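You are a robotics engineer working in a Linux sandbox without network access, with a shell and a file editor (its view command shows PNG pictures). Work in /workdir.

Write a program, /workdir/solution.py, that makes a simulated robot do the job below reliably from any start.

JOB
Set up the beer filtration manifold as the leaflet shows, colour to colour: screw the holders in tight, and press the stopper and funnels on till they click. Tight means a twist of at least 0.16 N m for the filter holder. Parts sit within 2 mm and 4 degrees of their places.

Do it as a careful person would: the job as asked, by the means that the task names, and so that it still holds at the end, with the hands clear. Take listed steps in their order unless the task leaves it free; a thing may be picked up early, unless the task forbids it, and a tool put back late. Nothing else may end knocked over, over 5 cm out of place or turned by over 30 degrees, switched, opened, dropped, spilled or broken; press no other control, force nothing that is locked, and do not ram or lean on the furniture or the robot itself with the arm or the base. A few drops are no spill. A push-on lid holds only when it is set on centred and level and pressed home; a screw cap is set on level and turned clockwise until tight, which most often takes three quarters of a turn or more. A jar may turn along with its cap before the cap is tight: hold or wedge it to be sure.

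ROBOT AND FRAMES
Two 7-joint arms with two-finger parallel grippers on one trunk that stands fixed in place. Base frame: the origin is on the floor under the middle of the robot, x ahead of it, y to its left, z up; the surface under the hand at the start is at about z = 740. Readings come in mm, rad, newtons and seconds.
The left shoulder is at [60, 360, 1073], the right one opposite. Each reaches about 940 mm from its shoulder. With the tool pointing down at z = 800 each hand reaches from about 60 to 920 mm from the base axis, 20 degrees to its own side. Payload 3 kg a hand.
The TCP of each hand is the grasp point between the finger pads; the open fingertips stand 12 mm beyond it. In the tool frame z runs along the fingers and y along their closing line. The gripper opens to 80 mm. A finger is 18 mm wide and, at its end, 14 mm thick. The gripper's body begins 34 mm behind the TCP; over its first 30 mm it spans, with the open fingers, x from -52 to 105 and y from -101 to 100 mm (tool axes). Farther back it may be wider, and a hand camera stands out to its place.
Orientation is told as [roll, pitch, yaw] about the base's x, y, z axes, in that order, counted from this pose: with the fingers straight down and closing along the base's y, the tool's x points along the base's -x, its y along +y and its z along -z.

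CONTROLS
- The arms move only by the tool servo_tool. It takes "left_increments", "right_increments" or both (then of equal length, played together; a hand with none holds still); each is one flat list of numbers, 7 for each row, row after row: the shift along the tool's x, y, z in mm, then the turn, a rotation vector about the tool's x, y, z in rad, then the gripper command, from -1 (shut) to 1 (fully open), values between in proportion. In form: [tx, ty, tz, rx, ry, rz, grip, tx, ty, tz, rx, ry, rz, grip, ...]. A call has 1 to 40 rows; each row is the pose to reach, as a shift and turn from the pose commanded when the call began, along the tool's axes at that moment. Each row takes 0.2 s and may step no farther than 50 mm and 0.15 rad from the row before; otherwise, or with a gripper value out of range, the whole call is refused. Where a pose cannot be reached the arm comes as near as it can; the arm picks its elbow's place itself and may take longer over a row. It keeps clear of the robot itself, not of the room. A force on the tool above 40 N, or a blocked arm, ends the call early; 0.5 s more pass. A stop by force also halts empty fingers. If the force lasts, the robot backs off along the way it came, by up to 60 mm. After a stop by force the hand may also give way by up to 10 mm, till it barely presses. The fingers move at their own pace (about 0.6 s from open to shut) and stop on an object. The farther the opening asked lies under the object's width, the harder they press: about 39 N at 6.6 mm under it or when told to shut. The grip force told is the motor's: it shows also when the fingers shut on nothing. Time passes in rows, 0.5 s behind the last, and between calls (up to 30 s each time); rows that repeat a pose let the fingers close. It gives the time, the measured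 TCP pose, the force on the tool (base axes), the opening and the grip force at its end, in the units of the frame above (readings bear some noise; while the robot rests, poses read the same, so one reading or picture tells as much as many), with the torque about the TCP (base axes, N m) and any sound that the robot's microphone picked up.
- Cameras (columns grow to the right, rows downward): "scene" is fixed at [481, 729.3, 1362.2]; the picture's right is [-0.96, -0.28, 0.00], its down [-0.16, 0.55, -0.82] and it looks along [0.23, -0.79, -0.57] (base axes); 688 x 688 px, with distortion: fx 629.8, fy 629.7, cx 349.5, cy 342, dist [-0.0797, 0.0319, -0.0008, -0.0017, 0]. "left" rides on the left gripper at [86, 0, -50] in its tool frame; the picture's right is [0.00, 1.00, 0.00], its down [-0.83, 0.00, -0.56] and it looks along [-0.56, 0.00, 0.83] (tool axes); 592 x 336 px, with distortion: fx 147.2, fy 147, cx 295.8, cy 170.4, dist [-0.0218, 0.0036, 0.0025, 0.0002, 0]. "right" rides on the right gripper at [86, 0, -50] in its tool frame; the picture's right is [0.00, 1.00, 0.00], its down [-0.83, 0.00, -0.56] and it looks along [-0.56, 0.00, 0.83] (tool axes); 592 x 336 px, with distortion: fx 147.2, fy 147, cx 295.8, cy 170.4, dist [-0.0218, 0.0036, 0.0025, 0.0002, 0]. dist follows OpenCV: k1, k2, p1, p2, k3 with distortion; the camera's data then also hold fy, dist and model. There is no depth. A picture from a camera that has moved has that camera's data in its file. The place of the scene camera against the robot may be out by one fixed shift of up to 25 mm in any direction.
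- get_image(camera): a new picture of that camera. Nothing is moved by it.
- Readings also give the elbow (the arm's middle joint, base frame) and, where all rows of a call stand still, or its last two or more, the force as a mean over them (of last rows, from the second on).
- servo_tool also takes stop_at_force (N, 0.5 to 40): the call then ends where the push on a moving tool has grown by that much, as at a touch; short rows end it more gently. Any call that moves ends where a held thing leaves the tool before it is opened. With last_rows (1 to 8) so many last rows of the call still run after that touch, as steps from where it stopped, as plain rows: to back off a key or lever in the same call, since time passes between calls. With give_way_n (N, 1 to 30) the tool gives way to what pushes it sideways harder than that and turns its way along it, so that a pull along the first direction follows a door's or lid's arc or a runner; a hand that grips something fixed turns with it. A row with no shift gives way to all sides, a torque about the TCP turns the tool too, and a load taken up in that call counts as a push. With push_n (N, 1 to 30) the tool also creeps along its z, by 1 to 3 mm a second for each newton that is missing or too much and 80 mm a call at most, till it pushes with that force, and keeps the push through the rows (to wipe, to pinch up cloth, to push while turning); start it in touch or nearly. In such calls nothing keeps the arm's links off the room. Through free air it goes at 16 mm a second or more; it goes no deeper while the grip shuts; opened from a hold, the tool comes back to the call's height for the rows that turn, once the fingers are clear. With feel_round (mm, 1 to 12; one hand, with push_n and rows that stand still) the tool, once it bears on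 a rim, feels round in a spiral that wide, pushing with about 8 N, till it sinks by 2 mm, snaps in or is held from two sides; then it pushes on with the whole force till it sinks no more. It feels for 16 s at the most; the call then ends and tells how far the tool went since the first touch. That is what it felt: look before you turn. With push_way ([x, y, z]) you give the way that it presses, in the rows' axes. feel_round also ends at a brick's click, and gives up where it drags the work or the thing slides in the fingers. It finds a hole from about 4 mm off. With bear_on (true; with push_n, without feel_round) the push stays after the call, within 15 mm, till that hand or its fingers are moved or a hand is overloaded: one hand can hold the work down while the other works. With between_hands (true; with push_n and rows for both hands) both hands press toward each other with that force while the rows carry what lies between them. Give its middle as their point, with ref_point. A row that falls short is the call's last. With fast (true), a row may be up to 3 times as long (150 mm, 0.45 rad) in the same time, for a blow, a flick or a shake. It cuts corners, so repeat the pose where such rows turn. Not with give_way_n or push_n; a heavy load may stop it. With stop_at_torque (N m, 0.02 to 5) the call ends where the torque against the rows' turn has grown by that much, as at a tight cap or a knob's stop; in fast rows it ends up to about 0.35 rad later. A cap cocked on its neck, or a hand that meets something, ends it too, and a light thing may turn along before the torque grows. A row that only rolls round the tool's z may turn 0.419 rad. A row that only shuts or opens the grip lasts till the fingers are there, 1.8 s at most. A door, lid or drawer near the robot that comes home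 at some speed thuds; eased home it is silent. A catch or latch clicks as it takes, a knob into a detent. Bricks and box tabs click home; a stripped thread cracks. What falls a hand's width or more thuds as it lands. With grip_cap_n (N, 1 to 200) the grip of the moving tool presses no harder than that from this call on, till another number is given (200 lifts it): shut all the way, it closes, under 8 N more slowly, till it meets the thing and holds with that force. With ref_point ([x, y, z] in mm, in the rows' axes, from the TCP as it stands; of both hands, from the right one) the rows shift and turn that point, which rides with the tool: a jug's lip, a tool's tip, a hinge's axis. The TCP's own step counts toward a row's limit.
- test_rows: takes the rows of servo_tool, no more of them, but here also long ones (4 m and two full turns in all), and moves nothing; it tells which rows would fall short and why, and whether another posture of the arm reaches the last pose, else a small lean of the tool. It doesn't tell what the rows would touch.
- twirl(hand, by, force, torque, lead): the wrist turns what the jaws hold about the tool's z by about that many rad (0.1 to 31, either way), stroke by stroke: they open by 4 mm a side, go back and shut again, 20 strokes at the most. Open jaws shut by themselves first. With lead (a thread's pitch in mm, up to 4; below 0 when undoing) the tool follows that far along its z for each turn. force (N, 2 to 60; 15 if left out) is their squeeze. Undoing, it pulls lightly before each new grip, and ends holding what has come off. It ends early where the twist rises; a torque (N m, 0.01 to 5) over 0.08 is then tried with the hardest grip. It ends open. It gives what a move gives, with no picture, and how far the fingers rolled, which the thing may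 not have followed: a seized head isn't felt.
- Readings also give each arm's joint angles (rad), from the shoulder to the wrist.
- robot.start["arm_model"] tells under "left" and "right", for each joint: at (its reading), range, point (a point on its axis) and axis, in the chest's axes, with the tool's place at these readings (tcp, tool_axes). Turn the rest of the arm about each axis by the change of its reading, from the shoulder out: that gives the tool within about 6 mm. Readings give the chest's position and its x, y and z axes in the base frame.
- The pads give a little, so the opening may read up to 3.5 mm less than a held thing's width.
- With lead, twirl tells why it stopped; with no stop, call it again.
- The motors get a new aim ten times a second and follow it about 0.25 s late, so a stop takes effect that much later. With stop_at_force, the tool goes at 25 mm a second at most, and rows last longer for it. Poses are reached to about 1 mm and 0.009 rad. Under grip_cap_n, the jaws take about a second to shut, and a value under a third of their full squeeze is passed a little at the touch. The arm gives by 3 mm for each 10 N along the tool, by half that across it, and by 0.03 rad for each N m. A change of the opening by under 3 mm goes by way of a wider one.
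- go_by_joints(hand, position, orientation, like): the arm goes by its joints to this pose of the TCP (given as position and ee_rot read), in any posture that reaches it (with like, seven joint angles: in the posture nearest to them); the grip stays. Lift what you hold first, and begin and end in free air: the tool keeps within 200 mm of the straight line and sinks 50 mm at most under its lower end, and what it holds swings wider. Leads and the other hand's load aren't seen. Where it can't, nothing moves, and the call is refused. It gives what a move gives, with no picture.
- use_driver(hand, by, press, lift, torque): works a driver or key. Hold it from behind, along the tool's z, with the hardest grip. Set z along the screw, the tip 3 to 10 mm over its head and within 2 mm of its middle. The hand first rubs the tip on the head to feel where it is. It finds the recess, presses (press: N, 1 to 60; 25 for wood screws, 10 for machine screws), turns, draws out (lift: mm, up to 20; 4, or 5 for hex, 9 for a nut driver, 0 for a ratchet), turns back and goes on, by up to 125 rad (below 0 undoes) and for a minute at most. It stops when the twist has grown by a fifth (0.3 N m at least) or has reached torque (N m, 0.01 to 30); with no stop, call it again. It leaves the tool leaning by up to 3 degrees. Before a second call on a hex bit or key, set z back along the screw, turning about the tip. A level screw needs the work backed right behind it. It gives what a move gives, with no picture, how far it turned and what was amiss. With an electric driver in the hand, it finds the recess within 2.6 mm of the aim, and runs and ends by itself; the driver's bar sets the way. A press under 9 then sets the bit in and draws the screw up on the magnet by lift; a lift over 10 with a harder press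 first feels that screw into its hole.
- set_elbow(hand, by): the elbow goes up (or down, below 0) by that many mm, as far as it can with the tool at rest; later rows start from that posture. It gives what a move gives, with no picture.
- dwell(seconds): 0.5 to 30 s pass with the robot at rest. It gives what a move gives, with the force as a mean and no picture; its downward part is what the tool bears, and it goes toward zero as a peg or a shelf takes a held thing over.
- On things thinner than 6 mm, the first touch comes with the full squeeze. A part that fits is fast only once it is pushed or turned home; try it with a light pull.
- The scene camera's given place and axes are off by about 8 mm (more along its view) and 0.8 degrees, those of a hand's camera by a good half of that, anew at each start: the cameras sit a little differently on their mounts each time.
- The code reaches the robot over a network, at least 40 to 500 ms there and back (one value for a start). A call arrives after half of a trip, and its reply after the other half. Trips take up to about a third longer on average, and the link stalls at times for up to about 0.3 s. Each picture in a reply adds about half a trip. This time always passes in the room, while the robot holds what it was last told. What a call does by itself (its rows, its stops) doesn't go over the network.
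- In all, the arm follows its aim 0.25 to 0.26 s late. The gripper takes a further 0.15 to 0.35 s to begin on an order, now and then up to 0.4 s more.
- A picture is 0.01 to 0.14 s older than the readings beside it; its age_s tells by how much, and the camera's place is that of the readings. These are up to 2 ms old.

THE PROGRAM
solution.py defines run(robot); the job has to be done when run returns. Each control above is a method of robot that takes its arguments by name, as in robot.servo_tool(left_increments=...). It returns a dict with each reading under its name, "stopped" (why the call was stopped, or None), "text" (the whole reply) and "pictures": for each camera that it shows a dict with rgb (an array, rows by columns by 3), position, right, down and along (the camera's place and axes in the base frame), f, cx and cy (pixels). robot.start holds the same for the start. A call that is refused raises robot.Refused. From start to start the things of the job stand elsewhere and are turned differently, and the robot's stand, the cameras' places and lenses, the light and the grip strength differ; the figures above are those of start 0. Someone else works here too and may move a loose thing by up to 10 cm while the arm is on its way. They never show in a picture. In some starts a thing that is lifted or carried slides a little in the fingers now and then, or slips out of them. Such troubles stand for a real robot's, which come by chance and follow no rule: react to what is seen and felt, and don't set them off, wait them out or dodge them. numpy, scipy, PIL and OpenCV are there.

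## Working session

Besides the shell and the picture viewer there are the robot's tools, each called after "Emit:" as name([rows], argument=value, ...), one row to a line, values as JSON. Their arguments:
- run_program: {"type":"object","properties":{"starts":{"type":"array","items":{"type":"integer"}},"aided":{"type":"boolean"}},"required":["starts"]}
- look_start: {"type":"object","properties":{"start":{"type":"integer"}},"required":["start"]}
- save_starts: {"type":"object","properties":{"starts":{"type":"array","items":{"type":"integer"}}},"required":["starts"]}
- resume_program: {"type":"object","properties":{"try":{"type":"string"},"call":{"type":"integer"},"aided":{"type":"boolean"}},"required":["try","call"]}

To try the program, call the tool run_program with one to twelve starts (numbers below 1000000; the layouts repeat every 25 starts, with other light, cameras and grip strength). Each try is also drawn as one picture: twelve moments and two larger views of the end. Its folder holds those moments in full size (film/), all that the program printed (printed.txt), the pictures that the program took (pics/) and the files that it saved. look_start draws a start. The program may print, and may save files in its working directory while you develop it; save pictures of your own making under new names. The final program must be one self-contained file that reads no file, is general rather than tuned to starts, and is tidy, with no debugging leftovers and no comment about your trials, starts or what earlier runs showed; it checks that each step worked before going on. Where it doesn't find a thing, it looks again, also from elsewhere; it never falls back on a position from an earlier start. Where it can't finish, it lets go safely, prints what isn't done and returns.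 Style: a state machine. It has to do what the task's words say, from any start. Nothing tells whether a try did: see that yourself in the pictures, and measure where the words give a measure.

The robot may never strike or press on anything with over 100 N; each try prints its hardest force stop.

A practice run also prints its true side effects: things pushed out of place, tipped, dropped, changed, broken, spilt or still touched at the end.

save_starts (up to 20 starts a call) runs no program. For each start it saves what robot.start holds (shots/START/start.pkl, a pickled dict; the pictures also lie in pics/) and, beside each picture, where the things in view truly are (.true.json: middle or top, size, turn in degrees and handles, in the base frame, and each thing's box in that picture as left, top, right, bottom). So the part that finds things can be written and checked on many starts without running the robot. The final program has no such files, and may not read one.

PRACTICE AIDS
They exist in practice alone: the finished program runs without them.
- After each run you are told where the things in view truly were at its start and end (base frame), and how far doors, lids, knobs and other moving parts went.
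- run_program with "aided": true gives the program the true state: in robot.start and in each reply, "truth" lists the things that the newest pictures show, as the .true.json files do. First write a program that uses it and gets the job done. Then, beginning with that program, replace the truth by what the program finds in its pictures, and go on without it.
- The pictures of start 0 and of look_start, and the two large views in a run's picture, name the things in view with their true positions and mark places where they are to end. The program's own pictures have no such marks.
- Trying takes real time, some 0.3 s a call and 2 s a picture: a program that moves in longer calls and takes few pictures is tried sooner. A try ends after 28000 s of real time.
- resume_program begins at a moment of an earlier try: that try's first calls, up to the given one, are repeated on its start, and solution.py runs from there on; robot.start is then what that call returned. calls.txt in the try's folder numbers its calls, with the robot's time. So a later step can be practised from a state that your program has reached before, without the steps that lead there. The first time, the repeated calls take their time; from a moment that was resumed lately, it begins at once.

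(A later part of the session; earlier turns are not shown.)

```bash
cd /workdir; cat src/c_move.py
```

```text
# ---------------------------------------------------------------------------- moving

class Trouble(Exception):
    """Something went otherwise than planned; the step can be tried again."""


class Pose(namedtuple("Pose", "position yaw tilt")):
    """A pose of the TCP. The tool tilts only about its closing line; yaw counts whole turns of the wrist."""

    @property
    def axes(self):
        return tool_axes(self.yaw, self.tilt)

    def shifted(self, shift):
        return self._replace(position=self.position + shift)

    def at_least(self, z):
        return self.shifted(max(0, z - self.position[2]) * UP)

    def toward(self, other, share):
        return Pose(*(a + share * (b - a) for a, b in zip(self, other)))

    def apart(self, other):
        """The distance and the angle to the other pose."""
        return np.linalg.norm(other.position - self.position), np.hypot(other.yaw - self.yaw, other.tilt - self.tilt)

    def steps_to(self, other):
        distance, angle = self.apart(other)
        return [self.toward(other, u) for u in np.linspace(0, 1, int(max(distance / 20, angle / 0.2)) + 2)]


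def holding(offset, top, yaw, tilt):
    """The pose that brings the point at this offset in the tool frame to top."""
    return Pose(top - tool_axes(yaw, tilt) @ offset, yaw, tilt)


class Arm:
    """One arm with its gripper and its camera."""

    WRIST, WRIST_OFFSET, SPAN = 207, 88, 706

    def __init__(self, robot, side):
        self.robot, self.side, self.reply = robot, side, robot.start
        self.sign = 1 if side == "left" else -1
        self.shoulder = np.array([60.0, 360 * self.sign, 1073])
        self.park = Pose(np.array([370.0, 530 * self.sign, 1010]), 0.0, 0.2)  # out of the other arm's way
        self.home = Pose(np.array([420.0, 200 * self.sign, 1080]), 0.0, 0.0)
        self.mount = Mount(robot.start["pictures"][side], self.position)
        self.opening = 80.0

    def read(self, name):
        return np.array(self.reply[f"{self.side}_{name}"], float)

    @property
    def position(self):
        return self.read("position")

    @property
    def width(self):
        return float(self.read("grip_width"))

    @property
    def angles(self):
        """Yaw, tilt and roll, with the whole turns of the yaw taken from the last joint."""
        roll, tilt, yaw = self.read("ee_rot")
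        wound = heading(self.position - self.shoulder) + self.sign * self.read("joint angles")[6]
        return np.array([yaw + 2 * np.pi * np.round((wound - yaw) / (2 * np.pi)), tilt, roll])

    @property
    def pose(self):
        return Pose(self.position, *self.angles[:2])

    def yaws(self, point, through=0.0):
        """The wrist's possible yaws over this point, in steps through that one, and how far each is from easy."""
        ahead, yaws = heading(point - self.shoulder), through + np.pi / 20 * np.arange(-60, 61)
        yaws = yaws[abs(self.sign * (yaws - ahead) + 0.8) < 2.4]
        return zip(yaws, abs(yaws - ahead / 2))

    def stretch(self, pose):
        """How far the wrist would be from the shoulder."""
        fingers = pose.axes[:, 2]
        wrist = pose.position - self.WRIST * fingers - self.shoulder
        return np.hypot(wrist @ fingers, np.linalg.norm(np.cross(wrist, fingers)) - self.WRIST_OFFSET)

    def reaches(self, pose):
        wrist = pose.position - self.WRIST * pose.axes[:, 2]
        return self.stretch(pose) < self.SPAN and min(self.sign * pose.position[1], self.sign * wrist[1]) > -270

    def within_reach(self, pose):
        """The pose, drawn in toward the shoulder as far as it has to be."""
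        while self.stretch(pose) > self.SPAN:
            pose = pose.shifted(10 * unit((self.shoulder - pose.position) * [1, 1, 0]))
        return pose

    def outline(self, pose, hand):
        """The hand's points at this pose, with the underside of the forearm."""
        axes = pose.axes
        wrist = pose.position - self.WRIST * axes[:, 2]
        inward = unit(self.shoulder - wrist)
        forearm = lattice((40, 80, 130, 190, 250), (-40, 0, 40), (-58,)) @ [inward, np.cross(UP, inward), UP]
        return np.vstack([pose.position + hand @ axes.T, wrist + forearm])

    def increments(self, rows):
        return {f"{self.side}_increments": [float(value) for row in rows for value in (*row, self.opening / 40 - 1)]}

    def row(self, position, angles):
        """The shift and turn from the measured pose to this one."""
        axes = tool_axes(*self.angles)
        return np.r_[(position - self.position) @ axes, Rotation.from_matrix(axes.T @ tool_axes(*angles)).as_rotvec()]

    def manages(self, *poses):
        """Whether the joints really take the hand down to each of these poses in turn."""
        way = [self.pose] + [pose.at_least(z) for pose in poses for z in (SAFE_Z + 70, 0, SAFE_Z + 70)]
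        steps = [a.toward(b, u) for a, b in zip(way, way[1:]) for u in (0.25, 0.5, 0.75, 1)]
        reply = self.robot.test_rows(**self.increments(self.row(step.position, step[1:]) for step in steps))
        return not reply.get(f"{self.side} hand would fall short")

    def servo(self, rows, **options):
        self.reply = self.robot.servo_tool(**self.increments(rows), **options)

    def glide(self, goal, pace):
        """One call in a straight line from the measured pose, with a soft start and end."""
        start, turn = self.angles, np.r_[goal.yaw, goal.tilt, 0] - self.angles
        shift = goal.position - self.position
        count = int(np.ceil(max(np.linalg.norm(shift) / pace, np.linalg.norm(turn) / 0.13, 1e-3)))
        speed = np.r_[0.3, 0.7, np.ones(count - 1), 0.7, 0.3, 0] if count > 1 else np.ones(1)
        self.servo([self.row(self.position + u * shift, start + u * turn) for u in np.cumsum(speed) / speed.sum()])

    def move(self, goal, pace=40):
        """Goes in a straight line through free air."""
        for _ in range(6):
            distance, angle = self.pose.apart(goal)
            if distance < 3 and angle < 0.025:
                return
            self.glide(self.pose.toward(goal, 1 / max(1, angle / 2.6, distance / (34 * pace))), pace)
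            if self.reply["stopped"]:
                raise Trouble(f"the {self.side} arm was stopped: {self.reply['stopped']}")
        raise Trouble(f"the {self.side} arm can't get to its place")

    def align(self, goal):
        """Takes out the level error and that of the angles; the last bit by halves, as the joints have play."""
        for _ in range(4):
            now = self.pose
            error = (goal.position - now.position) * [1, 1, 0]
            if np.linalg.norm(error) < 0.6 and abs(self.angles - [goal.yaw, goal.tilt, 0]).max() < 0.012:
                break
            self.glide(goal._replace(position=now.position + error * (0.5 if np.linalg.norm(error) < 1.5 else 0.8)), 5)

    def feel(self, z, pace, force):
        """Goes straight down or up to z; tells whether it was stopped on the way, as by that force."""
        return self.creep((z - self.position[2]) * UP, pace, force)

    def creep(self, shift, pace, force):
        way = shift @ tool_axes(*self.angles)
        count = int(np.clip(np.ceil(np.linalg.norm(way) / pace), 1, 40))
        self.servo([np.r_[way * (k + 1) / count, 0, 0, 0] for k in range(count)], stop_at_force=force)
        return bool(self.reply["stopped"])

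    def press(self, z, force):
        """Goes down slowly until it pushes with that force, or a little past z; tells whether it clicked."""
        self.feel(z - 2.5 - 0.3 * force, 0.7, force)
        return self.clicked

    def feel_round(self, force):
        """Lets what the hand holds find its seat under this push; tells whether it clicked."""
        down = -tool_axes(*self.angles)[2]
        self.servo(np.zeros((2, 6)), push_n=force, feel_round=4, push_way=[float(value) for value in down])
        return self.clicked

    @property
    def clicked(self):
        sounds = [line for line in self.reply["text"].splitlines() if line.startswith("heard")]
        return any("snap" in sound or "click" in sound for sound in sounds)

    def set_fingers(self, opening, **options):
        if options or abs(opening - self.width) > 1.5:
            self.opening = opening
            self.servo(np.zeros((3, 6)), **options)

    def rest(self):
        """Waits until the arm stands still."""
        for _ in range(4):
            before = self.position
            self.reply = self.robot.dwell(seconds=0.5)
            if np.linalg.norm(self.position - before) < 0.3:
                break

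    def look(self):
        self.rest()
        shot = self.robot.get_image(camera=self.side)["pictures"][self.side]
        return Picture(shot, self.mount, self.position, tool_axes(*self.angles), self.width)


# ---------------------------------------------------------------------------- planning

Plan = namedtuple("Plan", "cost arm part goal axis tilt pick place")
CAMERA = np.array([86.0, 0, -50])  # in the tool frame
FINGER_ROOM = 14  # how much wider than a part the fingers open
SPARE = np.array([0, 0, 6, 0])  # widens posts, for what is only foreseen
SAFE_Z = BENCH + 90  # over every loose part, wherever it may have got to


def best_grip(arm, part, top, axis, tilt, posts, banned=()):
    """The cheapest (cost, pose) from which the arm holds the part, tilted against its axis, or None."""
    hand, offset = hand_outline(part.kind.width + FINGER_ROOM), grip_offset(part.depth, tilt, part.toppled)
    under = (np.linalg.norm(posts[:, :2] - top[:2], axis=1) < 8) & (posts[:, 3] > PORT_TOP - 30)
    posts, best = posts[~under], None
    for yaw, twist in sorted(arm.yaws(top, heading(axis)), key=lambda pair: pair[1]):
        if best and best[0] < 3 * twist:
            break
        ahead, aside, up = tool_axes(yaw, 0).T @ axis * [-1, 1, -1]
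        pose = holding(offset, top, yaw, np.angle(np.exp(1j * tilt) * (up + 1j * ahead)))
        shunned = any(side == arm.side and abs(yaw - bad) < 0.3 for side, bad in banned)
        if shunned or abs(aside) > 0.07 or abs(pose.tilt) > 1.25:
            continue
        if arm.reaches(pose) and arm.reaches(pose.shifted(60 * UP).at_least(BENCH + 150)):
            points = arm.outline(pose, hand)
            gap = gaps(points, posts).min()
            cost = 3 * twist + 3 * max(0, 8 - gap) + 0.15 * max(0, arm.stretch(pose) - 670)
            clear = gap > 3 and points[:, 2].min() > BENCH + (1.5 if part.toppled else 0.2)
            if clear and (best is None or cost < best[0]):
                best = cost, pose
    return best


def plan_transfer(arms, part, goal, posts, banned=(), axis=UP, tilts=None):
    """The cheapest Plan for one arm to bring the part's top to goal with this axis, or None."""
    plans = []
    for tilt, arm in product(tilts or part.tilts, arms):
        distance = 0.01 * abs(part.top[1] - arm.shoulder[1])
        if any(plan.cost < 30 * abs(tilt) + distance for plan in plans):
            continue
        place = best_grip(arm, part, goal, axis, tilt, posts, banned)
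        pick = place and best_grip(arm, part, part.top, part.axis, tilt, posts, banned)
        if pick:
            cost = 30 * max(abs(pick[1].tilt), abs(place[1].tilt)) + distance + pick[0] + place[0]
            plans.append(Plan(cost, arm, part, goal, axis, tilt, pick[1], place[1]))
    return cheapest(plans)


def plan_turns(arms, part, slant, spots, posts, banned=(), look_ahead=True):
    """Plans that set a toppled part down at this slant, upright or such that it can then be turned further up."""
    tilts = np.outer((part.slant + slant) / 2 + np.arange(-0.3, 0.45, 0.1), (-1, 1)).ravel()
    grips = [(arm, tilt) for arm, tilt in product(arms, tilts)
             if best_grip(arm, part, part.top, part.axis, tilt, posts, banned)]
    axes = np.cos(slant) * UP + np.sin(slant) * spokes(np.arange(8 if 0.1 < slant < 3 else 1) * np.pi / 4)
    for (rank, spot), axis in product(enumerate(spots if grips else ()), axes):
        later = part.laid(spot, axis)
        if look_ahead and later.toppled:
            ways_on = (plan_turns(arms, later, turn, [spot], posts + SPARE, look_ahead=False) for turn in later.turns)
            if later.lies_as_before or not any(chain(*ways_on)):
                continue
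        plans = (plan_transfer([arm], part, later.top, posts, banned, axis, [tilt]) for arm, tilt in grips)
        yield from (plan._replace(cost=plan.cost + 2 * rank) for plan in plans if plan)


def can_hold(arms, part, top, posts):
    """Whether a hand would get round the part, with room to spare, if its top were there."""
    return any(best_grip(arm, part, top, part.axis, tilt, posts + SPARE) for tilt, arm in product(part.tilts, arms))


def plan_drag(arms, part, shift, posts):
    """The cheapest Plan for one arm's shut fingertips to draw the part along this shift, by 70 at most, or None."""
    shift = shift * min(1, 70 / np.linalg.norm(shift))
    tips = Part(part.kind._replace(width=-FINGER_ROOM, depth=0))
    posts = posts[posts[:, 3] > part.crest[2] + 1]
    passed = np.vstack([posts - np.r_[share * shift, 0] for share in (0, 0.33, 0.67, 1)])
    plans = []
    for arm, tilt in product(arms, (0, -0.3, 0.3, -0.6, 0.6, 0.9)):
        grip = best_grip(arm, tips, part.crest, UP, tilt, passed)
        if grip and arm.reaches(grip[1].shifted(shift)):
            cost = grip[0] + 20 * abs(tilt) + 0.01 * abs(part.top[1] - arm.shoulder[1])
            plans.append(Plan(cost, arm, part, part.top + shift, part.axis, tilt, grip[1], grip[1].shifted(shift)))
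    return cheapest(plans)


def cheapest(plans):
    return min(filter(None, plans), key=lambda plan: plan.cost, default=None)


def plan_view(arm, kind, top, yaw, posts, standoff=45):
    """A pose near this yaw from which the arm's camera sees a part at top closely and wholly, or None."""
    hand = hand_outline(arm.opening)
    rim = top + kind.radius * spokes(np.linspace(0, 2 * np.pi, 10, endpoint=False)) - min(kind.height, 12) * UP
    choices = [(2 * abs(turn - yaw) + 0.06 * lift + 0.05 * more + 10 * abs(tilt), turn, lift, more, tilt)
               for (turn, _), lift, more, tilt in product(arm.yaws(top), (0, 40, 90), (0, 40), (0, -0.25))]
    best = None
    for cost, turn, lift, more, tilt in sorted(choices):
        if best and best[0] < cost:
            break
        height = max(SAFE_Z + 65, top[2] + 100) + lift
        camera = np.r_[top[:2], height] - (standoff + more) * spokes(turn)
        pose = holding(CAMERA, camera, turn, tilt).at_least(SAFE_Z + 15)
        if arm.reaches(pose) and gaps(arm.outline(pose, hand), posts).min() > 10:
            rays = rim + np.linspace(0.05, 1, 16)[:, None, None] * (camera - rim)
            others = posts[np.linalg.norm(posts[:, :2] - top[:2], axis=1) > 2]
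            cost += 20 * (gaps(rays.reshape(-1, 3), others).reshape(16, -1).min(0) < 1).mean()
            if best is None or cost < best[0]:
                best = cost, pose


def plan_way(arm, goal, hand, posts):
    """Poses that lead to over goal: up and across, if need be by way of a point nearer the robot."""
    start = arm.pose
    for inward, z in product((0, 130), np.arange(SAFE_Z + 15, 1050, 20)):
        way = [start.at_least(z), goal.at_least(z)]
        if inward:
            way.insert(1, way[0].toward(way[1], 0.5).shifted([-inward, 0, 0]))
        poses = [pose for a, b in zip(way, way[1:]) for pose in a.steps_to(b)]
        outlines = (arm.outline(pose, hand) for pose in poses)
        if all(points[:, 2].min() > SAFE_Z and gaps(points, posts).min() > 9 for points in outlines):
            if max(map(arm.stretch, poses)) < arm.SPAN + 9:
                return way
    raise Trouble(f"there is no free way for the {arm.side} hand")
```

```bash
cd /workdir; cat src/d_job.py
```

```text
# ---------------------------------------------------------------------------- the job

class Stuck(Exception):
    """The job can't be taken any further."""


class Job:
    """The state machine. Each state is a method that does its part and gives the next state."""

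    MOST_DETOURS = 12  # for one step

    def __init__(self, robot):
        self.robot = robot
        self.arms = [Arm(robot, "left"), Arm(robot, "right")]
        self.bench = Bench()
        self.steps = list(STEPS)
        self.pictures = []
        self.arm = self.plan = None
        self.port = None  # where the plan leads; None: to a spot on the bench
        self.grip = None  # the held part's top in the tool frame
        self.banned = []  # (side, yaw) of grips that went wrong
        self.detours = 0

    def run(self):
        state = self.survey
        while state:
            try:
                state = state() if self.detours <= self.MOST_DETOURS else self.give_up()
            except (Trouble, self.robot.Refused) as trouble:
                print(f"{state.__name__}: {trouble}")
                self.detours += 1
                state = self.recover
            except Exception as reason:
                print(f"{state.__name__} can't go on: {reason}")
                state = self.give_up

    # ---- helpers

    @property
    def part(self):
        return self.plan.part

    @property
    def fitted(self):
        """The part that has been set in for the present step, or None."""
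        return next((part for part in self.bench.parts if (part.kind, part.port) == self.steps[0]), None)

    def holds(self):
        return -4 < self.arm.width - self.part.kind.width < 2

    def hand(self):
        """The outline of the working hand with what it holds, in the tool frame, with room for that to slide."""
        if self.grip is None:
            return hand_outline(self.arm.opening)
        kind = self.part.kind
        rim = kind.radius * spokes(np.linspace(0, 2 * np.pi, 12, endpoint=False))
        ends = np.vstack([rim, rim - (kind.height + 8) * UP])
        return np.vstack([hand_outline(kind.width), self.grip + ends @ tool_axes(0, self.plan.tilt)])

    def use(self, arm):
        """Makes this arm the working one, once the other is out of its way."""
        if self.arm not in (None, arm):
            self.travel(self.arm.park)
        self.arm = arm

    def use_near(self, spot):
        """Changes to the arm on the spot's side, unless the working one gets there with ease."""
        if self.arm.sign * spot[1] < -150 or np.linalg.norm(spot[:2] - self.arm.shoulder[:2]) > 720:
            self.use(self.arms[int(spot[1] < 0)])

    def travel(self, goal):
        """Takes the working hand to goal over the things on the bench, and feels its way down among them."""
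        arm = self.arm
        for pose in plan_way(arm, goal, self.hand(), self.bench.posts()):
            arm.move(pose, 15 if arm.position[2] < SAFE_Z or self.grip is not None else 40)
        arm.move(goal.at_least(SAFE_Z + 15), 40 if self.grip is None else 15)
        if arm.position[2] > goal.position[2] + 3 and arm.feel(goal.position[2], 5, 6):
            raise Trouble("the hand was stopped on its way down")

    def look_from(self, pose):
        """A picture from this pose, or from as near it as is clear and within reach."""
        arm, posts = self.arm, self.bench.posts()
        arm.set_fingers(80)
        poses = (arm.within_reach(pose.shifted(lift * UP)) for lift in range(0, 200, 10))
        self.travel(next((pose for pose in poses if gaps(arm.outline(pose, self.hand()), posts).min() > 10), arm.park))
        return arm.look()

    def overview(self, spot, yaw, height, short=40):
        """A picture with the camera this high over the bench and that far short of the spot."""
        camera = np.r_[spot[:2], BENCH + height + 6 * self.detours] - short * spokes(yaw)
        return self.look_from(holding(CAMERA, camera, yaw, 0.0))

    def come_over(self, part, opening, tips_z):
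        """Brings upright fingers, opened that wide, over a part in its port, their tips at that height."""
        posts = self.bench.posts(without=[part])
        for arm in sorted(self.arms, key=lambda arm: arm is not self.arm):
            grip = best_grip(arm, part, part.top, UP, 0.0, posts)
            if grip:
                self.use(arm)
                arm.set_fingers(opening)
                pose = grip[1]._replace(position=np.r_[part.top[:2], tips_z + 12])
                self.travel(pose)
                arm.align(pose)
                return
        raise Stuck(f"no hand gets over the {part.port} port")

    def twirl(self, holder, by):
        """Takes hold of a holder in its port and turns it on its thread; tells whether it came tight."""
        top = holder.top[2] + THREAD
        self.come_over(holder, HOLDER.width + FINGER_ROOM, top + 12)
        arm = self.arm
        if arm.feel(top - HOLDER.depth + 12, 2, 5):
            raise Trouble(f"the fingers met something round the {holder}")
        options = {"torque": TIGHT, "lead": 3} if by > 0 else {"torque": 2 * TIGHT, "lead": -3}
        arm.reply = self.robot.twirl(hand=arm.side, by=by, force=20, **options)
        arm.opening, tight = arm.width, "torque asked for" in (arm.reply["stopped"] or "")
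        self.let_go(holder)
        return tight

    def let_go(self, part):
        self.arm.set_fingers(part.kind.width + FINGER_ROOM)
        self.grip = None
        self.arm.move(self.arm.pose.shifted((part.depth + 15) * UP), 8)

    # ---- getting to know the bench

    def survey(self):
        """Looks over the bench from the robot's side until it has found the manifold."""
        for arm in self.arms:
            arm.move(arm.park)
        for views in [(420, 430), (430, 130)], [(560, 200)], [(400, 20)], [(620, 60)]:
            for arm in self.arms:
                for x, y in views:
                    arm.move(Pose(np.array([x, y * arm.sign, 1000.0]), 0.0, 0.2))
                    self.pictures.append(arm.look())
                arm.move(arm.park)
            if self.bench.find_ports(self.pictures):
                self.bench.find_leaflet(self.pictures)
                return self.calibrate
        raise Stuck("the manifold wasn't found")

    def calibrate(self):
        """Shows each hand's camera the ports from several sides, which tells its mount and their places."""
        views = [(0, 0, 250), (40, 1.4, 200), (45, 0.3, 185), (-45, -0.2, 185), (-20, -1.4, 200), (0, -2.6, 210)]
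        for arm in self.arms:
            self.use(arm)
            self.pictures.append(self.overview(self.bench.middle + [-20, 330 * arm.sign], 0.0, 260))
            close = [self.overview(self.bench.middle + [0, y * arm.sign], yaw * arm.sign, height)
                     for y, yaw, height in views]
            self.pictures += close
            if not self.bench.calibrate(close):
                raise Trouble(f"the {arm.side} camera's pictures of the ports don't agree")
        self.bench.take_stock(self.pictures)
        self.bench.find_leaflet(self.pictures)
        self.pictures = []
        return self.choose

    def search(self):
        """Looks afresh for the parts whose place isn't known: round where each was last seen, then twice all over."""
        bench = self.bench
        missing = [part for part in bench.parts if part.top is None]
        clues = [part.last_seen[:2] for part in missing if part.last_seen is not None] or [bench.middle]
        clues = [clue for k, clue in enumerate(clues) if all(np.linalg.norm(clue - c) > 100 for c in clues[:k])][:2]

        def sweep(rows, side, view):
            spots = bench.middle + lattice(rows, range(-side, side + 1, 210))
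            return [(spot, view) for spot in sorted(spots, key=lambda spot: np.linalg.norm(spot - clues[0]))]

        close = list(product(clues, [(0.8, 40), (-0.8, 40)])) + list(product(clues, [(0, 120), (-2, 120)]))
        fresh = []
        for views in close + sweep((-170, 60), 420, (0, 40)), sweep((-100, 160), 315, (-1.2, 70)):
            for spot, (turn, short) in views:
                self.use_near(spot)
                yaw = heading(spot - self.arm.shoulder[:2]) + turn * self.arm.sign
                fresh.append(self.overview(spot, yaw, 220, short))
                if len(fresh) > 1 and not bench.take_stock(fresh):
                    return self.choose
            for part in bench.take_stock(fresh):
                part.doubt()
            if not bench.take_stock(fresh):
                return self.choose
        for part in bench.loose:
            part.lose()
        missing = bench.take_stock(fresh)
        if missing:
            raise Stuck("not found: " + ", ".join(map(str, missing)))
        return self.choose

    def inspect(self):
        """Looks from three sides at a part that may have fallen, to tell how it lies."""
        part = next(part for part in self.bench.loose if part.axis is None)
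        kind, top, posts = part.kind, part.top, self.bench.beside(part)
        self.use_near(top)
        self.arm.set_fingers(80)
        ahead = heading(top - self.arm.shoulder) + 0.4 * self.detours % 1
        yaws = ahead + self.arm.sign * np.array([0.9, -0.9, -2.7])
        views = [plan_view(self.arm, kind, top, yaw, self.bench.posts(), 80) for yaw in yaws]
        agreement, axis = 0, UP
        if all(views):
            agreement, top, axis = make_out([self.look_from(view) for view in views], part, posts)
        self.seen = agreement, top, axis
        if agreement < 0.4:
            part.ruled_out.append(part.top)
        if agreement < (0.4 if part.strikes(part.top) > 1 else 0.22):
            part.top = None
            raise Trouble(f"the {part} can't be made out")
        part.top, part.axis = top, axis
        return self.choose

    # ---- planning

    def choose(self):
        """Plans the next step, or else a move that makes room for it."""
        bench = self.bench
        if not self.steps:
            return self.finish
        if any(part.top is None for part in bench.parts):
            return self.search
        if any(part.axis is None for part in bench.parts):
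            return self.inspect
        if any(part.toppled for part in bench.parts):
            return self.choose_turn
        if self.fitted:
            return self.screw if self.fitted.kind is HOLDER else self.check
        kind, self.port = self.steps[0]
        goal = bench.over(self.port, BENCH + kind.home)
        parts = [part for part in bench.loose if part.suits(kind, self.port)]
        self.plan = cheapest(plan_transfer(self.arms, part, goal, bench.posts([part]), self.banned) for part in parts)
        if self.plan:
            self.detour(self.plan_aside(self.shut_in()))
            return self.aim
        blocking = [other for part in parts for other in self.in_the_way(part, goal, UP)]
        return self.aim if self.detour(self.plan_aside(blocking + parts)) else self.choose_drag(parts)

    def choose_turn(self):
        """Plans a move that brings a toppled part nearer to standing upright on the bench."""
        part = next(part for part in self.bench.parts if part.toppled)
        posts, spots = self.bench.posts([part]), self.bench.free_spots(part)[::2]
        part.past.append((part.top, part.axis))
        for slant in [*part.turns, part.slant]:
            plans = plan_turns(self.arms, part, slant, spots, posts, self.banned)
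            for plan in sorted(plans, key=lambda plan: plan.cost)[:60]:
                self.use(plan.arm)
                if plan.arm.manages(plan.pick, plan.place):
                    self.detour(plan)
                    return self.pick
        blocking = self.in_the_way(part, part.top, part.axis)
        return self.aim if self.detour(self.plan_aside(blocking)) else self.choose_drag([part])

    def choose_drag(self, parts):
        """Plans to drag one of these parts, which the fingers can't get round, toward a place where they can."""
        if self.banned:
            self.banned = []
            return self.choose
        for part in (part for part in parts if part.crest[2] < PORT_TOP + 15):
            posts, shifts = self.bench.posts([part]), self.bench.ways_out(part)
            useful = (shift for shift in sorted(shifts, key=lambda shift: round(np.linalg.norm(shift)))
                      if part.toppled and can_hold(self.arms, part, part.top + shift, posts))
            for shift in chain(islice(useful, 8), shifts[:12]):
                if self.detour(plan_drag(self.arms, part, shift, posts)):
                    return self.drag
        raise Stuck(f"there is no way to take hold of the {parts[0]}")

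    def detour(self, plan):
        """Takes up this plan, if it is one, for a move that leads to a spot on the bench."""
        if plan:
            self.plan, self.port = plan, None
            self.detours += 1
        return bool(plan)

    def shut_in(self):
        """The loose parts that would be hard to get at once the planned one is in its place."""
        goal = self.plan.goal
        posts = np.vstack([self.bench.posts(without=self.bench.loose), np.r_[goal[:2], self.part.kind.radius, goal[2]]])
        for part in self.bench.loose:
            if part is not self.part and np.linalg.norm((part.top - goal)[:2]) < 130:
                port = [port for kind, port in self.steps if part.suits(kind, port)][-1]
                plan = plan_transfer(self.arms, part, self.bench.over(port, BENCH + part.kind.home), posts)
                if not plan or plan.cost > 22:
                    yield part

    def in_the_way(self, part, goal, axis):
        """The upright loose parts that keep the hand from bringing this one to goal."""
        plan = plan_transfer(self.arms, part, goal, self.bench.posts(without=self.bench.loose), self.banned, axis)
        if not plan:
            return []
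        hand = hand_outline(part.kind.width + FINGER_ROOM)
        swept = np.vstack([plan.arm.outline(pose, hand) for pose in (plan.pick, plan.place)])
        return [other for other in self.bench.loose
                if other is not part and not other.toppled and gaps(swept, other.post[None]).min() < 4]

    def plan_aside(self, parts):
        """A Plan that takes the first possible of these parts to a free spot, or None."""
        plans = (plan_transfer(self.arms, part, part.laid(spot, UP).top, self.bench.posts([part]), self.banned)
                 for part in parts for spot in self.bench.free_spots(part))
        return next(filter(None, plans), None)

    # ---- one part's way to its place

    def aim(self):
        """Has a close look at the part and at what is round it, and settles the grip."""
        part, bench = self.part, self.bench
        self.use(self.plan.arm)
        self.arm.set_fingers(80)
        view = plan_view(self.arm, part.kind, part.top, self.plan.pick.yaw, bench.posts())
        pic = self.look_from(view or self.plan.pick)
        top, share = pic.fit(part.kind.edges, part.top, 14, bench.beside(part), part.axis)
        self.seen = share, top
        if share < 0.27:
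            part.ruled_out.append(part.top)
            part.lose()
            raise Trouble(f"the {part} isn't where it was")
        bench.settle(part, top)
        bench.update(pic, but=part)
        plan = plan_transfer([self.arm], part, self.plan.goal, bench.posts([part]), self.banned)
        if plan is None or any(other.top is None for other in bench.parts):
            self.detours += 1
            return self.choose
        self.plan = plan
        return self.pick

    def pick(self):
        """Checks the part's place once more from right over it, and takes hold of it."""
        arm, part, kind, pose = self.arm, self.part, self.part.kind, self.plan.pick
        self.banned.append((arm.side, pose.yaw))
        arm.set_fingers(kind.width + FINGER_ROOM)
        self.travel(pose.shifted((part.depth + 18) * UP))
        pic, others = arm.look(), self.bench.beside(part)
        top, share = pic.fit(kind.edges, part.top, 8, others, part.axis)
        self.seen = share, top
        _, (shown,) = pic.likeness(kind.looks, part.colour, part.top[None], pic.veil(others))
        in_view = shown > 0.7 and not part.toppled
        if in_view and share < 0.2:
            self.banned.pop()
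            part.lose()
            raise Trouble(f"the {part} has gone")
        if in_view and share > 0.3 and np.linalg.norm(top - part.top) > 3.5:
            self.banned.pop()
            part.doubt()
            raise Trouble(f"the {part} doesn't stand as it seemed to")
        arm.align(pose)
        if arm.feel(pose.position[2], 2, 5) and arm.position[2] - pose.position[2] > 0.4 * part.depth:
            raise Trouble(f"the fingers met something round the {part}")
        arm.align(pose)
        arm.set_fingers(0, grip_cap_n=kind.squeeze)
        if not self.holds():
            part.doubt()
            raise Trouble(f"the fingers missed the {part}")
        self.banned.pop()
        self.grip = (part.top - arm.position) @ tool_axes(*arm.angles) * [1, 0, 1]
        part.lose()
        return self.lift

    def lift(self):
        """Draws the part gently off its stand, stepping away from the manifold if it catches."""
        arm, bench = self.arm, self.bench
        away = np.r_[bench.back * np.sign(bench.back @ (arm.position[:2] - bench.middle)), 0]
        for _ in range(4):
            if not arm.feel(self.plan.pick.position[2] + 30, 4, 10):
                return self.carry
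            if not self.holds() or arm.position[2] > PORT_TOP:
                break
            arm.move(arm.pose.shifted(4 * away), 2)
        raise Trouble(f"the {self.part} didn't come up")

    def carry(self):
        """Brings the part to just over its place."""
        _, yaw, tilt = self.plan.place
        self.travel(holding(self.grip, self.plan.goal + (self.part.kind.entry + 14) * UP, yaw, tilt))
        if not self.holds():
            raise Trouble(f"the {self.part} has slipped out")
        return self.insert if self.port else self.set_down

    def set_down(self):
        """Stands the part on the bench."""
        part, (_, yaw, tilt) = self.part, self.plan.place
        self.arm.press(holding(self.grip, self.plan.goal, yaw, tilt).position[2], 4)
        self.let_go(part)
        part.top, part.axis = self.plan.goal, self.plan.axis
        if part.fallen or part.kind in ON_STANDS:
            part.doubt()
        return self.choose

    def drag(self):
        """Draws the part over the bench with the fingertips, bearing down anew for each short stroke."""
        arm, part, start, end = self.plan.arm, self.part, self.plan.pick, self.plan.place
        self.use(arm)
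        arm.set_fingers(0)
        self.travel(start.shifted(20 * UP))
        strokes = round(start.apart(end)[0] / 13)
        step, side = (end.position - start.position) / strokes, np.cross(part.axis, UP)
        behind = -0.6 * side * (side @ step)  # so that a lying part can't roll back from under the fingers
        for stroke in range(strokes):
            arm.align(start.shifted(stroke * step + behind))
            if arm.feel(start.position[2] - 12, 1.5, 3):
                arm.creep(-1.8 * UP, 2, 20)
                arm.creep(step, 3, 15)
            arm.move(arm.pose.at_least(start.position[2] + 20), 8)
        part.drags.append((part.crest, unit(step)))
        part.top = self.plan.goal
        part.doubt()
        part.lose()
        return self.choose

    def insert(self):
        """Sets the part into its seat and presses it down."""
        arm, part, kind, (_, yaw, tilt) = self.arm, self.part, self.part.kind, self.plan.place
        seat = holding(self.grip, self.plan.goal + THREAD * (kind is HOLDER) * UP, yaw, tilt)
        arm.align(seat)
        if not arm.feel(seat.position[2] + kind.entry + 4, 2, 4):
            arm.align(seat)
        clicked = arm.press(seat.position[2], kind.press)
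        high = arm.position[2] - seat.position[2] > 2.5
        if self.holds() and not clicked and (kind in CLICKING or kind is HOLDER and high):
            arm.feel_round(kind.press)
        part.top, part.axis, part.port = self.plan.goal, UP, self.port
        self.let_go(part)
        return self.choose

    def screw(self):
        """Turns the holder clockwise until it is tight."""
        return self.check if any(self.twirl(self.fitted, 15) for _ in range(2)) else self.unscrew

    def unscrew(self):
        """Backs out a holder that hasn't gone down its thread, to set it in afresh."""
        holder = self.fitted
        self.twirl(holder, -14)
        holder.doubt()
        raise Trouble(f"the {holder} didn't screw home")

    def check(self):
        """Presses on the part with the fingertips, which beds it down and tells whether it sits at its height."""
        part = self.fitted
        kind, top = part.kind, part.top[2]
        self.come_over(part, kind.pat, top + 16)
        self.arm.press(top + 12, kind.press)
        error = self.arm.position[2] - 12 - top
        self.seen = error
        self.arm.move(self.arm.pose.at_least(top + 32), 8)
        if -2.5 < error < 1.4:
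            self.steps.pop(0)
            self.banned, self.detours = [], 0
            return self.choose
        if error > 0 and kind is HOLDER:
            return self.unscrew
        if error < 0:
            part.lose()
        part.doubt()
        raise Trouble(f"the {part} sits {error:+.1f} mm off its height")

    # ---- troubles and the end

    def recover(self):
        """Gets the hand clear and notes what is no longer sure, to try the step again."""
        arm, bench = self.arm, self.bench
        if arm is None:
            return self.survey
        stopped = arm.reply["stopped"]
        self.detours += 3 * ("passed its limit" in (stopped or ""))
        arm.rest()
        if self.grip is not None and self.holds():
            arm.feel(arm.position[2] + 20, 4, 15)
            return self.carry if self.detours < 2 else self.put_back
        if stopped and not self.pictures:
            for part in bench.loose:
                twin = self.grip is not None and part.kind is self.part.kind
                if part.top is not None and not twin and np.linalg.norm((part.top - arm.position)[:2]) < 150:
                    part.lose()
        if self.grip is not None:
            self.note_drop()
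        arm.set_fingers(min(80, arm.width + 8))
        arm.move(arm.pose.shifted(20 * UP).at_least(SAFE_Z + 15), 10)
        return self.calibrate if self.pictures else self.choose

    def note_drop(self):
        """The part has left the fingers: it is in its seat, or elsewhere and may have upset what lies in a port."""
        part, spot, self.grip = self.part, self.arm.position, None
        part.doubt()
        part.last_seen = spot
        if self.port and np.linalg.norm((spot - self.plan.goal)[:2]) < 20:
            part.top, part.axis, part.port = self.plan.goal, UP, self.port
            return
        uppermost = {port: kind for kind, port in STEPS if (kind, port) not in self.steps}
        self.steps[:0] = [(kind, port) for port, kind in uppermost.items()
                          if kind in LAID_ON and np.linalg.norm((self.bench.over(port, 0) - spot)[:2]) < 110]

    def put_back(self):
        """Returns the part to where it was taken from, so that another way can be planned."""
        pick, part = self.plan.pick, self.part
        with suppress(Trouble):
            self.travel(pick.shifted(20 * UP))
            self.arm.align(pick)
        self.arm.feel(min(pick.position[2], self.arm.position[2]) - 3, 2, 4)
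        part.top = self.arm.position + self.arm.pose.axes @ self.grip
        self.let_go(part)
        part.doubt()
        self.banned.append((self.arm.side, self.plan.place.yaw))
        return self.choose

    def give_up(self):
        """Puts back what the hand holds, takes the hand away and tells what isn't done."""
        with suppress(Exception):
            if self.grip is not None and self.holds():
                self.put_back()
            self.grip = None
            if self.arm and self.bench.middle is not None:
                self.travel(self.arm.park)
        print("Not done: " + ", ".join(f"{kind.name} at the {port} port" for kind, port in self.steps))

    def finish(self):
        """Takes both hands up and away from the work."""
        self.travel(self.arm.park)
        for arm in self.arms:
            arm.move(arm.home)
        print("The manifold is set up.")


def run(robot):
    Job(robot).run()
```

```bash
cd /workdir; cat dev/w7.py; echo ------; cat dev/p_cur.py; echo ------; cat dev/tail.py; echo -----; cat dev/build.sh; echo ----; cat dev/sum.sh; echo; cat dev/rd.py; cat dev/ed.py; nproc; free -g
```

```text
from rd import *
run,idx,true=sys.argv[1],int(sys.argv[2]),np.array(eval(sys.argv[3]),float)
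D=loadrun(run); k=max(i for i,e in enumerate(D) if e['state']!='search'); es=D[k+1:]; B=benchof(es[0]); pics=[e['P'] for e in es]
part=B.parts[idx]; print(part,part.top,part.fallen,part.last_seen,len(pics))
others=B.things(); kind=part.kind; area=(*B.AREA[:2],B.middle[1]-580,B.middle[1]+580)
for n in (2,3,4,6,14,len(pics)):
    P=pics[:n]
    c=locate(P,[Look(4,0,ROUND,part.colour)],None,BENCH+25,area,others,8)[:4]
    print(n,'patch',[(round(s,2),t[:2]) for s,t in c])
    for s,t in c[:3]: print('    body',B.could_be(part,t,others),fit_body(nearest(P,t,5),part,t,others))
    c=locate(P,kind.looks,part.colour,BENCH+(kind.rest+kind.height)/2,area,others,4)[:3]
    print(n,'looks',[(round(s,2),t[:2],B.could_be(part,t,others)) for s,t in c])
B=benchof(es[0]); part=B.parts[idx]
for n in range(2,len(pics)+1):
    B.take_stock(pics[:n]); print(n,part.top,[r[:2] for r in part.ruled_out])
    if part.top is not None or n>6: break
mont([crop(e,true,70,200)[0] for e in es[:6]],f'{sys.argv[4]}.png',6,1)
------
# dev patch: drop parts on purpose after the lift, with a random side step
_rng = np.random.default_rng(int(time.time() * 1000) % 100000)
_lift0 = Job.lift; _dropped = []
def _lift(self):
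    nxt = _lift0(self)
    key = (self.steps[0][0].name, self.steps[0][1])
    if self.port and self.part.kind.name in DROP and _dropped.count(key) < DROP[self.part.kind.name]:
        _dropped.append(key); a = self.arm; along = max(0, _rng.uniform(*ALONG))
        if along:
            _, yaw, tilt = self.plan.place
            way = plan_way(a, holding(self.grip, self.plan.goal + (self.part.kind.entry + 14) * UP, yaw, tilt), self.hand(), self.bench.posts())
            a.move(way[0], 15); a.move(way[0].toward(way[1], along), 15)
        else:
            a.move(a.pose.shifted(np.r_[_rng.uniform(-1, 1, 2) * SIDE, _rng.uniform(*DZ)]), 15)
        a.set_fingers(self.part.kind.width + 8); a.set_fingers(0); a.reply['stopped'] = 'drop'; a.rest(); a.reply['stopped'] = 'drop'
        t = _true(self.part.kind, a.position)
        _log('   DROPPED', self.part, '%.2f' % along, a.position, t and (t['centre'], t['tilt'])); raise Trouble('dropped on purpose')
    return nxt
_lift.__name__ = 'lift'; Job.lift = _lift
DROP = {'holder': 1, 'stopper': 1, 'funnel': 1}; SIDE = 1; DZ = (0, 90); ALONG = (0.02, 0.7)
_choose0 = Job.choose
def _choose(self):
    return self.finish if self.steps[0][0] is LID else _choose0(self)
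_choose.__name__ = 'choose'; Job.choose = _choose
------


# ======== development tail (not part of the final program) ========
import pickle, time, traceback
np.set_printoptions(precision=1, suppress=True, linewidth=200)
_NM = {'filter holder': 'holder', 'filter funnel': 'funnel', 'funnel lid': 'lid', 'rubber stopper': 'stopper', 'sintered disc': 'disc', 'gasket ring': 'gasket'}
_G = {'truth': [], 'job': None, 'state': '', 'data': [], 'n': 0, 'log': None, 't': 0}
def _log(*a):
    print(*a, file=_G['log'], flush=True)
class _Proxy:
    def __init__(self, robot):
        self._r = robot; self.start = robot.start; self.Refused = robot.Refused
    def __getattr__(self, name):
        f = getattr(self._r, name)
        def g(**k):
            r = f(**k); _G['n'] += 1
            if 'truth' in r: _G['truth'] = r['truth']
            _G['t'] = r.get('time_s', _G['t'])
            side = k.get('hand') or ('left' if 'left_increments' in k else 'right' if 'right_increments' in k else None)
            if name == 'test_rows': _log('   test', r['text'][:150], repr(r.get(side + ' hand would fall short'))[:40])
            elif side:
                opts = {a: b for a, b in k.items() if 'increments' not in a and a != 'hand'}
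                heard = [l for l in r['text'].split('\n') if 'heard' in l or 'rolled' in l or 'reach' in l or 'felt' in l]
                rows = k.get(side + '_increments', [0] * 7)
                _log(f"      #{_G['n']} t{_G['t']:.0f} {name[:5]} {side[0]} n{len(rows)//7} {opts or ''} p{np.array(r[side+'_position'])} r{np.round(r[side+'_ee_rot'],3).tolist()} F{np.array(r[side+'_force'])} w{r[side+'_grip_width']:.1f} {(r['stopped'] or '').split(';')[0].replace('the force on the tool changed by as much as was asked', 'FORCE')[:110]} {heard or ''} {np.round(r[side+'_joint angles'],1).tolist() if len(rows)>70 else ''}")
                if 'feel_round' in k: _log('   FEEL', [l for l in r['text'].split('\n') if not l.startswith(('left', 'right', 'chest', 'time', 'truth'))][:4])
                job = _G['job']
                if job.grip is not None and _G['truth']:
                    R = tool_axes(*np.array(r[side + '_ee_rot'])[::-1]); top = np.array(r[side + '_position']) + R @ job.grip; t = _true(job.part.kind, top)
                    if t:
                        d = (np.r_[t['centre'][:2], t['foot_top_z'][1]] - top) @ R
                        if not job.part.toppled and (np.linalg.norm(d) > 3.2 or t['tilt'] > 4): _log(f"   SLID {job.part} {d} tilt {t['tilt']} tooltilt {r[side + '_ee_rot'][1]:.2f}")
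            return r
        return g
def _true(kind, near):
    c = [t for t in _G['truth'] if _NM.get(t['name']) == kind.name]
    if not c: return None
    t = min(c, key=lambda t: np.linalg.norm(np.array(t['centre'])[:2] - near[:2]))
    return t
def _desc(t, ref):
    if t is None: return 'no truth'
    return f"true-d {np.array(t['centre'])[:2] - ref[:2]} top-d {t['foot_top_z'][1] - ref[2]:.1f} tilt {t.get('tilt')}"
_look0 = Arm.look
def _look(self):
    pic = _look0(self); job = _G['job']
    _G['data'].append(dict(state=_G['state'], side=self.side, shot=pic.shot, tcp=pic.tcp, tool=pic.tool, width=pic.width, truth=_G['truth'], n=_G['n'],
                           shift=self.mount.shift, turn=self.mount.turn, kind=job.plan and job.part.kind.name, colour=job.plan and job.part.colour, grip=job.grip, goal=job.plan and job.plan.goal, flags=[(p.fallen, p.axis, p.stand, p.last_seen) for p in job.bench.parts],
                           middle=job.bench.middle, bearing=job.bench.bearing, tops=[(p.kind.name, p.colour, p.top, p.port) for p in job.bench.parts]))
    _log(f"      #{_G['n']} picture {len(_G['data'])-1}")
    if job.grip is not None:
        top = pic.tcp + pic.tool @ job.grip; t = _true(job.part.kind, top)
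        if t:
            d = (np.r_[t['centre'][:2], t['foot_top_z'][1]] - top) @ pic.tool
            _log(f"   held {job.part}: slid(tool) {d} tilt {t.get('tilt')}")
    return pic
Arm.look = _look
def _wrap(name):
    f = getattr(Job, name)
    def g(self):
        _G['state'] = name; t0 = time.process_time()
        _log(f"[{name}] t{_G['t']:.0f} #{_G['n']} {self.part if self.plan else ''} {self.port or ''} {self.arm.side if self.arm else ''}")
        self.seen = None; who = next((p for p in self.bench.loose if p.axis is None), None) if name == 'inspect' else self.fitted if name == 'check' else self.plan and self.part; _top0 = who and who.top
        try:
            nxt = f(self)
        except Exception as e:
            _log(f"   !! {type(e).__name__} {e}"); raise
        finally:
            if self.seen is not None and name == 'check': _log(f"   pat {who} {self.seen:.1f} {_desc(_true(who.kind, _top0), _top0)}")
            elif self.seen is not None:
                t = _true(who.kind, self.seen[1])
                _log(f"   seen {who} {self.seen[0]:.2f} at {self.seen[1]} {np.round(self.seen[2:], 2).tolist() or ''} {_desc(t, self.seen[1])} {t and t['centre']} cd {t and self.seen[1] - (self.seen[2] if len(self.seen) > 2 else UP) * who.kind.height / 2 - t['centre']}")
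        if name in ('choose', 'aim', 'choose_turn') and self.plan and nxt.__name__ in ('aim', 'pick', 'drag'): _log(f"   plan {self.part} {self.plan.arm.side} c{self.plan.cost:.1f} pick {self.plan.pick.position} y{self.plan.pick.yaw:.2f} t{self.plan.pick.tilt:.2f} place {self.plan.place.position} y{self.plan.place.yaw:.2f} t{self.plan.place.tilt:.2f}")
        if name in ('calibrate', 'search'): _log('   middle', np.round(self.bench.middle, 2).tolist(), round(float(self.bench.bearing - np.pi / 2) * 95, 2), [(str(p), p.top) for p in self.bench.parts if not p.port])
        if time.process_time() - t0 > 2: _log(f"   cpu {time.process_time() - t0:.1f}")
        return nxt
    g.__name__ = name
    setattr(Job, name, g)
for _n in STATES_FOR_LOG:
    if hasattr(Job, _n): _wrap(_n)
def run(robot):
    _G['log'] = open('log.txt', 'w')
    job = _G['job'] = Job(_Proxy(robot))
    try:
        job.run()
    except Exception:
        traceback.print_exc(); _log(traceback.format_exc())
    finally:
        pickle.dump(_G['data'][-45:], open('data.pkl', 'wb'))
-----
#!/bin/bash
# usage: build.sh [final] [extra patch file]
cd /workdir
{ cat src/a_model.py; echo; cat src/b_sight.py; echo; echo; cat src/c_move.py; echo; echo; cat src/d_job.py; } > solution.py
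[ "$1" = final ] && sed -i '/self.seen = /d' solution.py
if [ "$1" != final ]; then
  echo "STATES_FOR_LOG='survey calibrate search choose aim pick lift carry inspect insert screw check recover give_up finish set_down unscrew choose_turn put_back drag'.split()" >> solution.py
  cat dev/tail.py >> solution.py
  [ -n "$2" ] && cat "$2" >> solution.py
fi
python -c "import ast;ast.parse(open('solution.py').read())" && wc -l solution.py
----
#!/bin/bash
# short summary of the troubles in a run
for f in /workdir/runs/$1_start*/log.txt; do echo "== $f"; awk '
/^\[inspect\]/{insp=1} /^\[(aim|pick|choose|check)\]/{insp=0} /^\[(choose_turn|drag)\]/{turn=1} /^\[choose\]/{turn=0}
/DROPPED|!!|Traceback|Error|FEEL/{print} insp&&/seen/{print} turn&&/plan/{print} /^\[(finish|give_up|put_back|unscrew|drag)/{print} /   test/&&!/every row/{n++} END{print "failed tests", n}' $f | grep -v "on purpose" | cut -c1-${2:-190}; done

import pickle,glob,sys,numpy as np,cv2
src=''.join(open('/workdir/src/'+f).read() for f in('a_model.py','b_sight.py','c_move.py'))
exec(compile(src,'src','exec'))
from mont import mont
np.set_printoptions(precision=2,suppress=True,linewidth=200)
NM={'filter holder':'holder','filter funnel':'funnel','funnel lid':'lid','rubber stopper':'stopper','sintered disc':'disc','gasket ring':'gasket'}
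KINDS={k.name:k for k in(HOLDER,STOPPER,DISC,GASKET,FUNNEL,LID)}
class Mt: pass
def loadrun(run):
    D=pickle.load(open(f'/workdir/runs/{run}/data.pkl','rb'))
    last={}
    for e in D: last[e['side']]=e
    for i,e in enumerate(D):
        m=Mt(); m.shift,m.turn=last[e['side']]['shift'],last[e['side']]['turn']
        e['P']=Picture(e['shot'],m,e['tcp'],e['tool'],e['width']); e['run']=run; e['i']=i
    return D
def tops(e,name):
    return [np.r_[t['centre'][:2],t['foot_top_z'][1]] for t in e['truth'] if NM.get(t['name'])==name]
def crop(e,top,half=40,size=240,label=None):
    P=e['P']; c=P.project(top[None])[0]; r=half*P.shot['f']/np.linalg.norm(P.origin-top)*1.1
    A=np.array([[size/2/r,0,size/2-c[0]*size/2/r],[0,size/2/r,size/2-c[1]*size/2/r]])
    im=cv2.warpAffine(P.shot['rgb'][...,::-1].copy(),A,(size,size),flags=cv2.INTER_CUBIC)
    cv2.putText(im,label or f"{e['run'][9:]}/{e['i']} {e['state']}",(3,12),0,0.42,(0,255,255),1)
    return im,A
def benchof(e):
    B=Bench(); B.middle,B.bearing=e['middle'],e['bearing']
    for p,(k,c,top,port),(fallen,axis,stand,last) in zip(B.parts,e['tops'],e['flags']):
        p.top,p.port,p.fallen,p.axis,p.stand,p.last_seen=top,port,fallen,axis,stand,last
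    return B
def sub(f,a,b):
    s=open(f).read(); assert s.count(a)==1,(f,a,s.count(a)); open(f,'w').write(s.replace(a,b))
A,B,C,D=('/workdir/src/'+n for n in('a_model.py','b_sight.py','c_move.py','d_job.py'))
2
               total        used        free      shared  buff/cache   available
Mem:               3           0           3           0           0           3
Swap:              0           0           0
```

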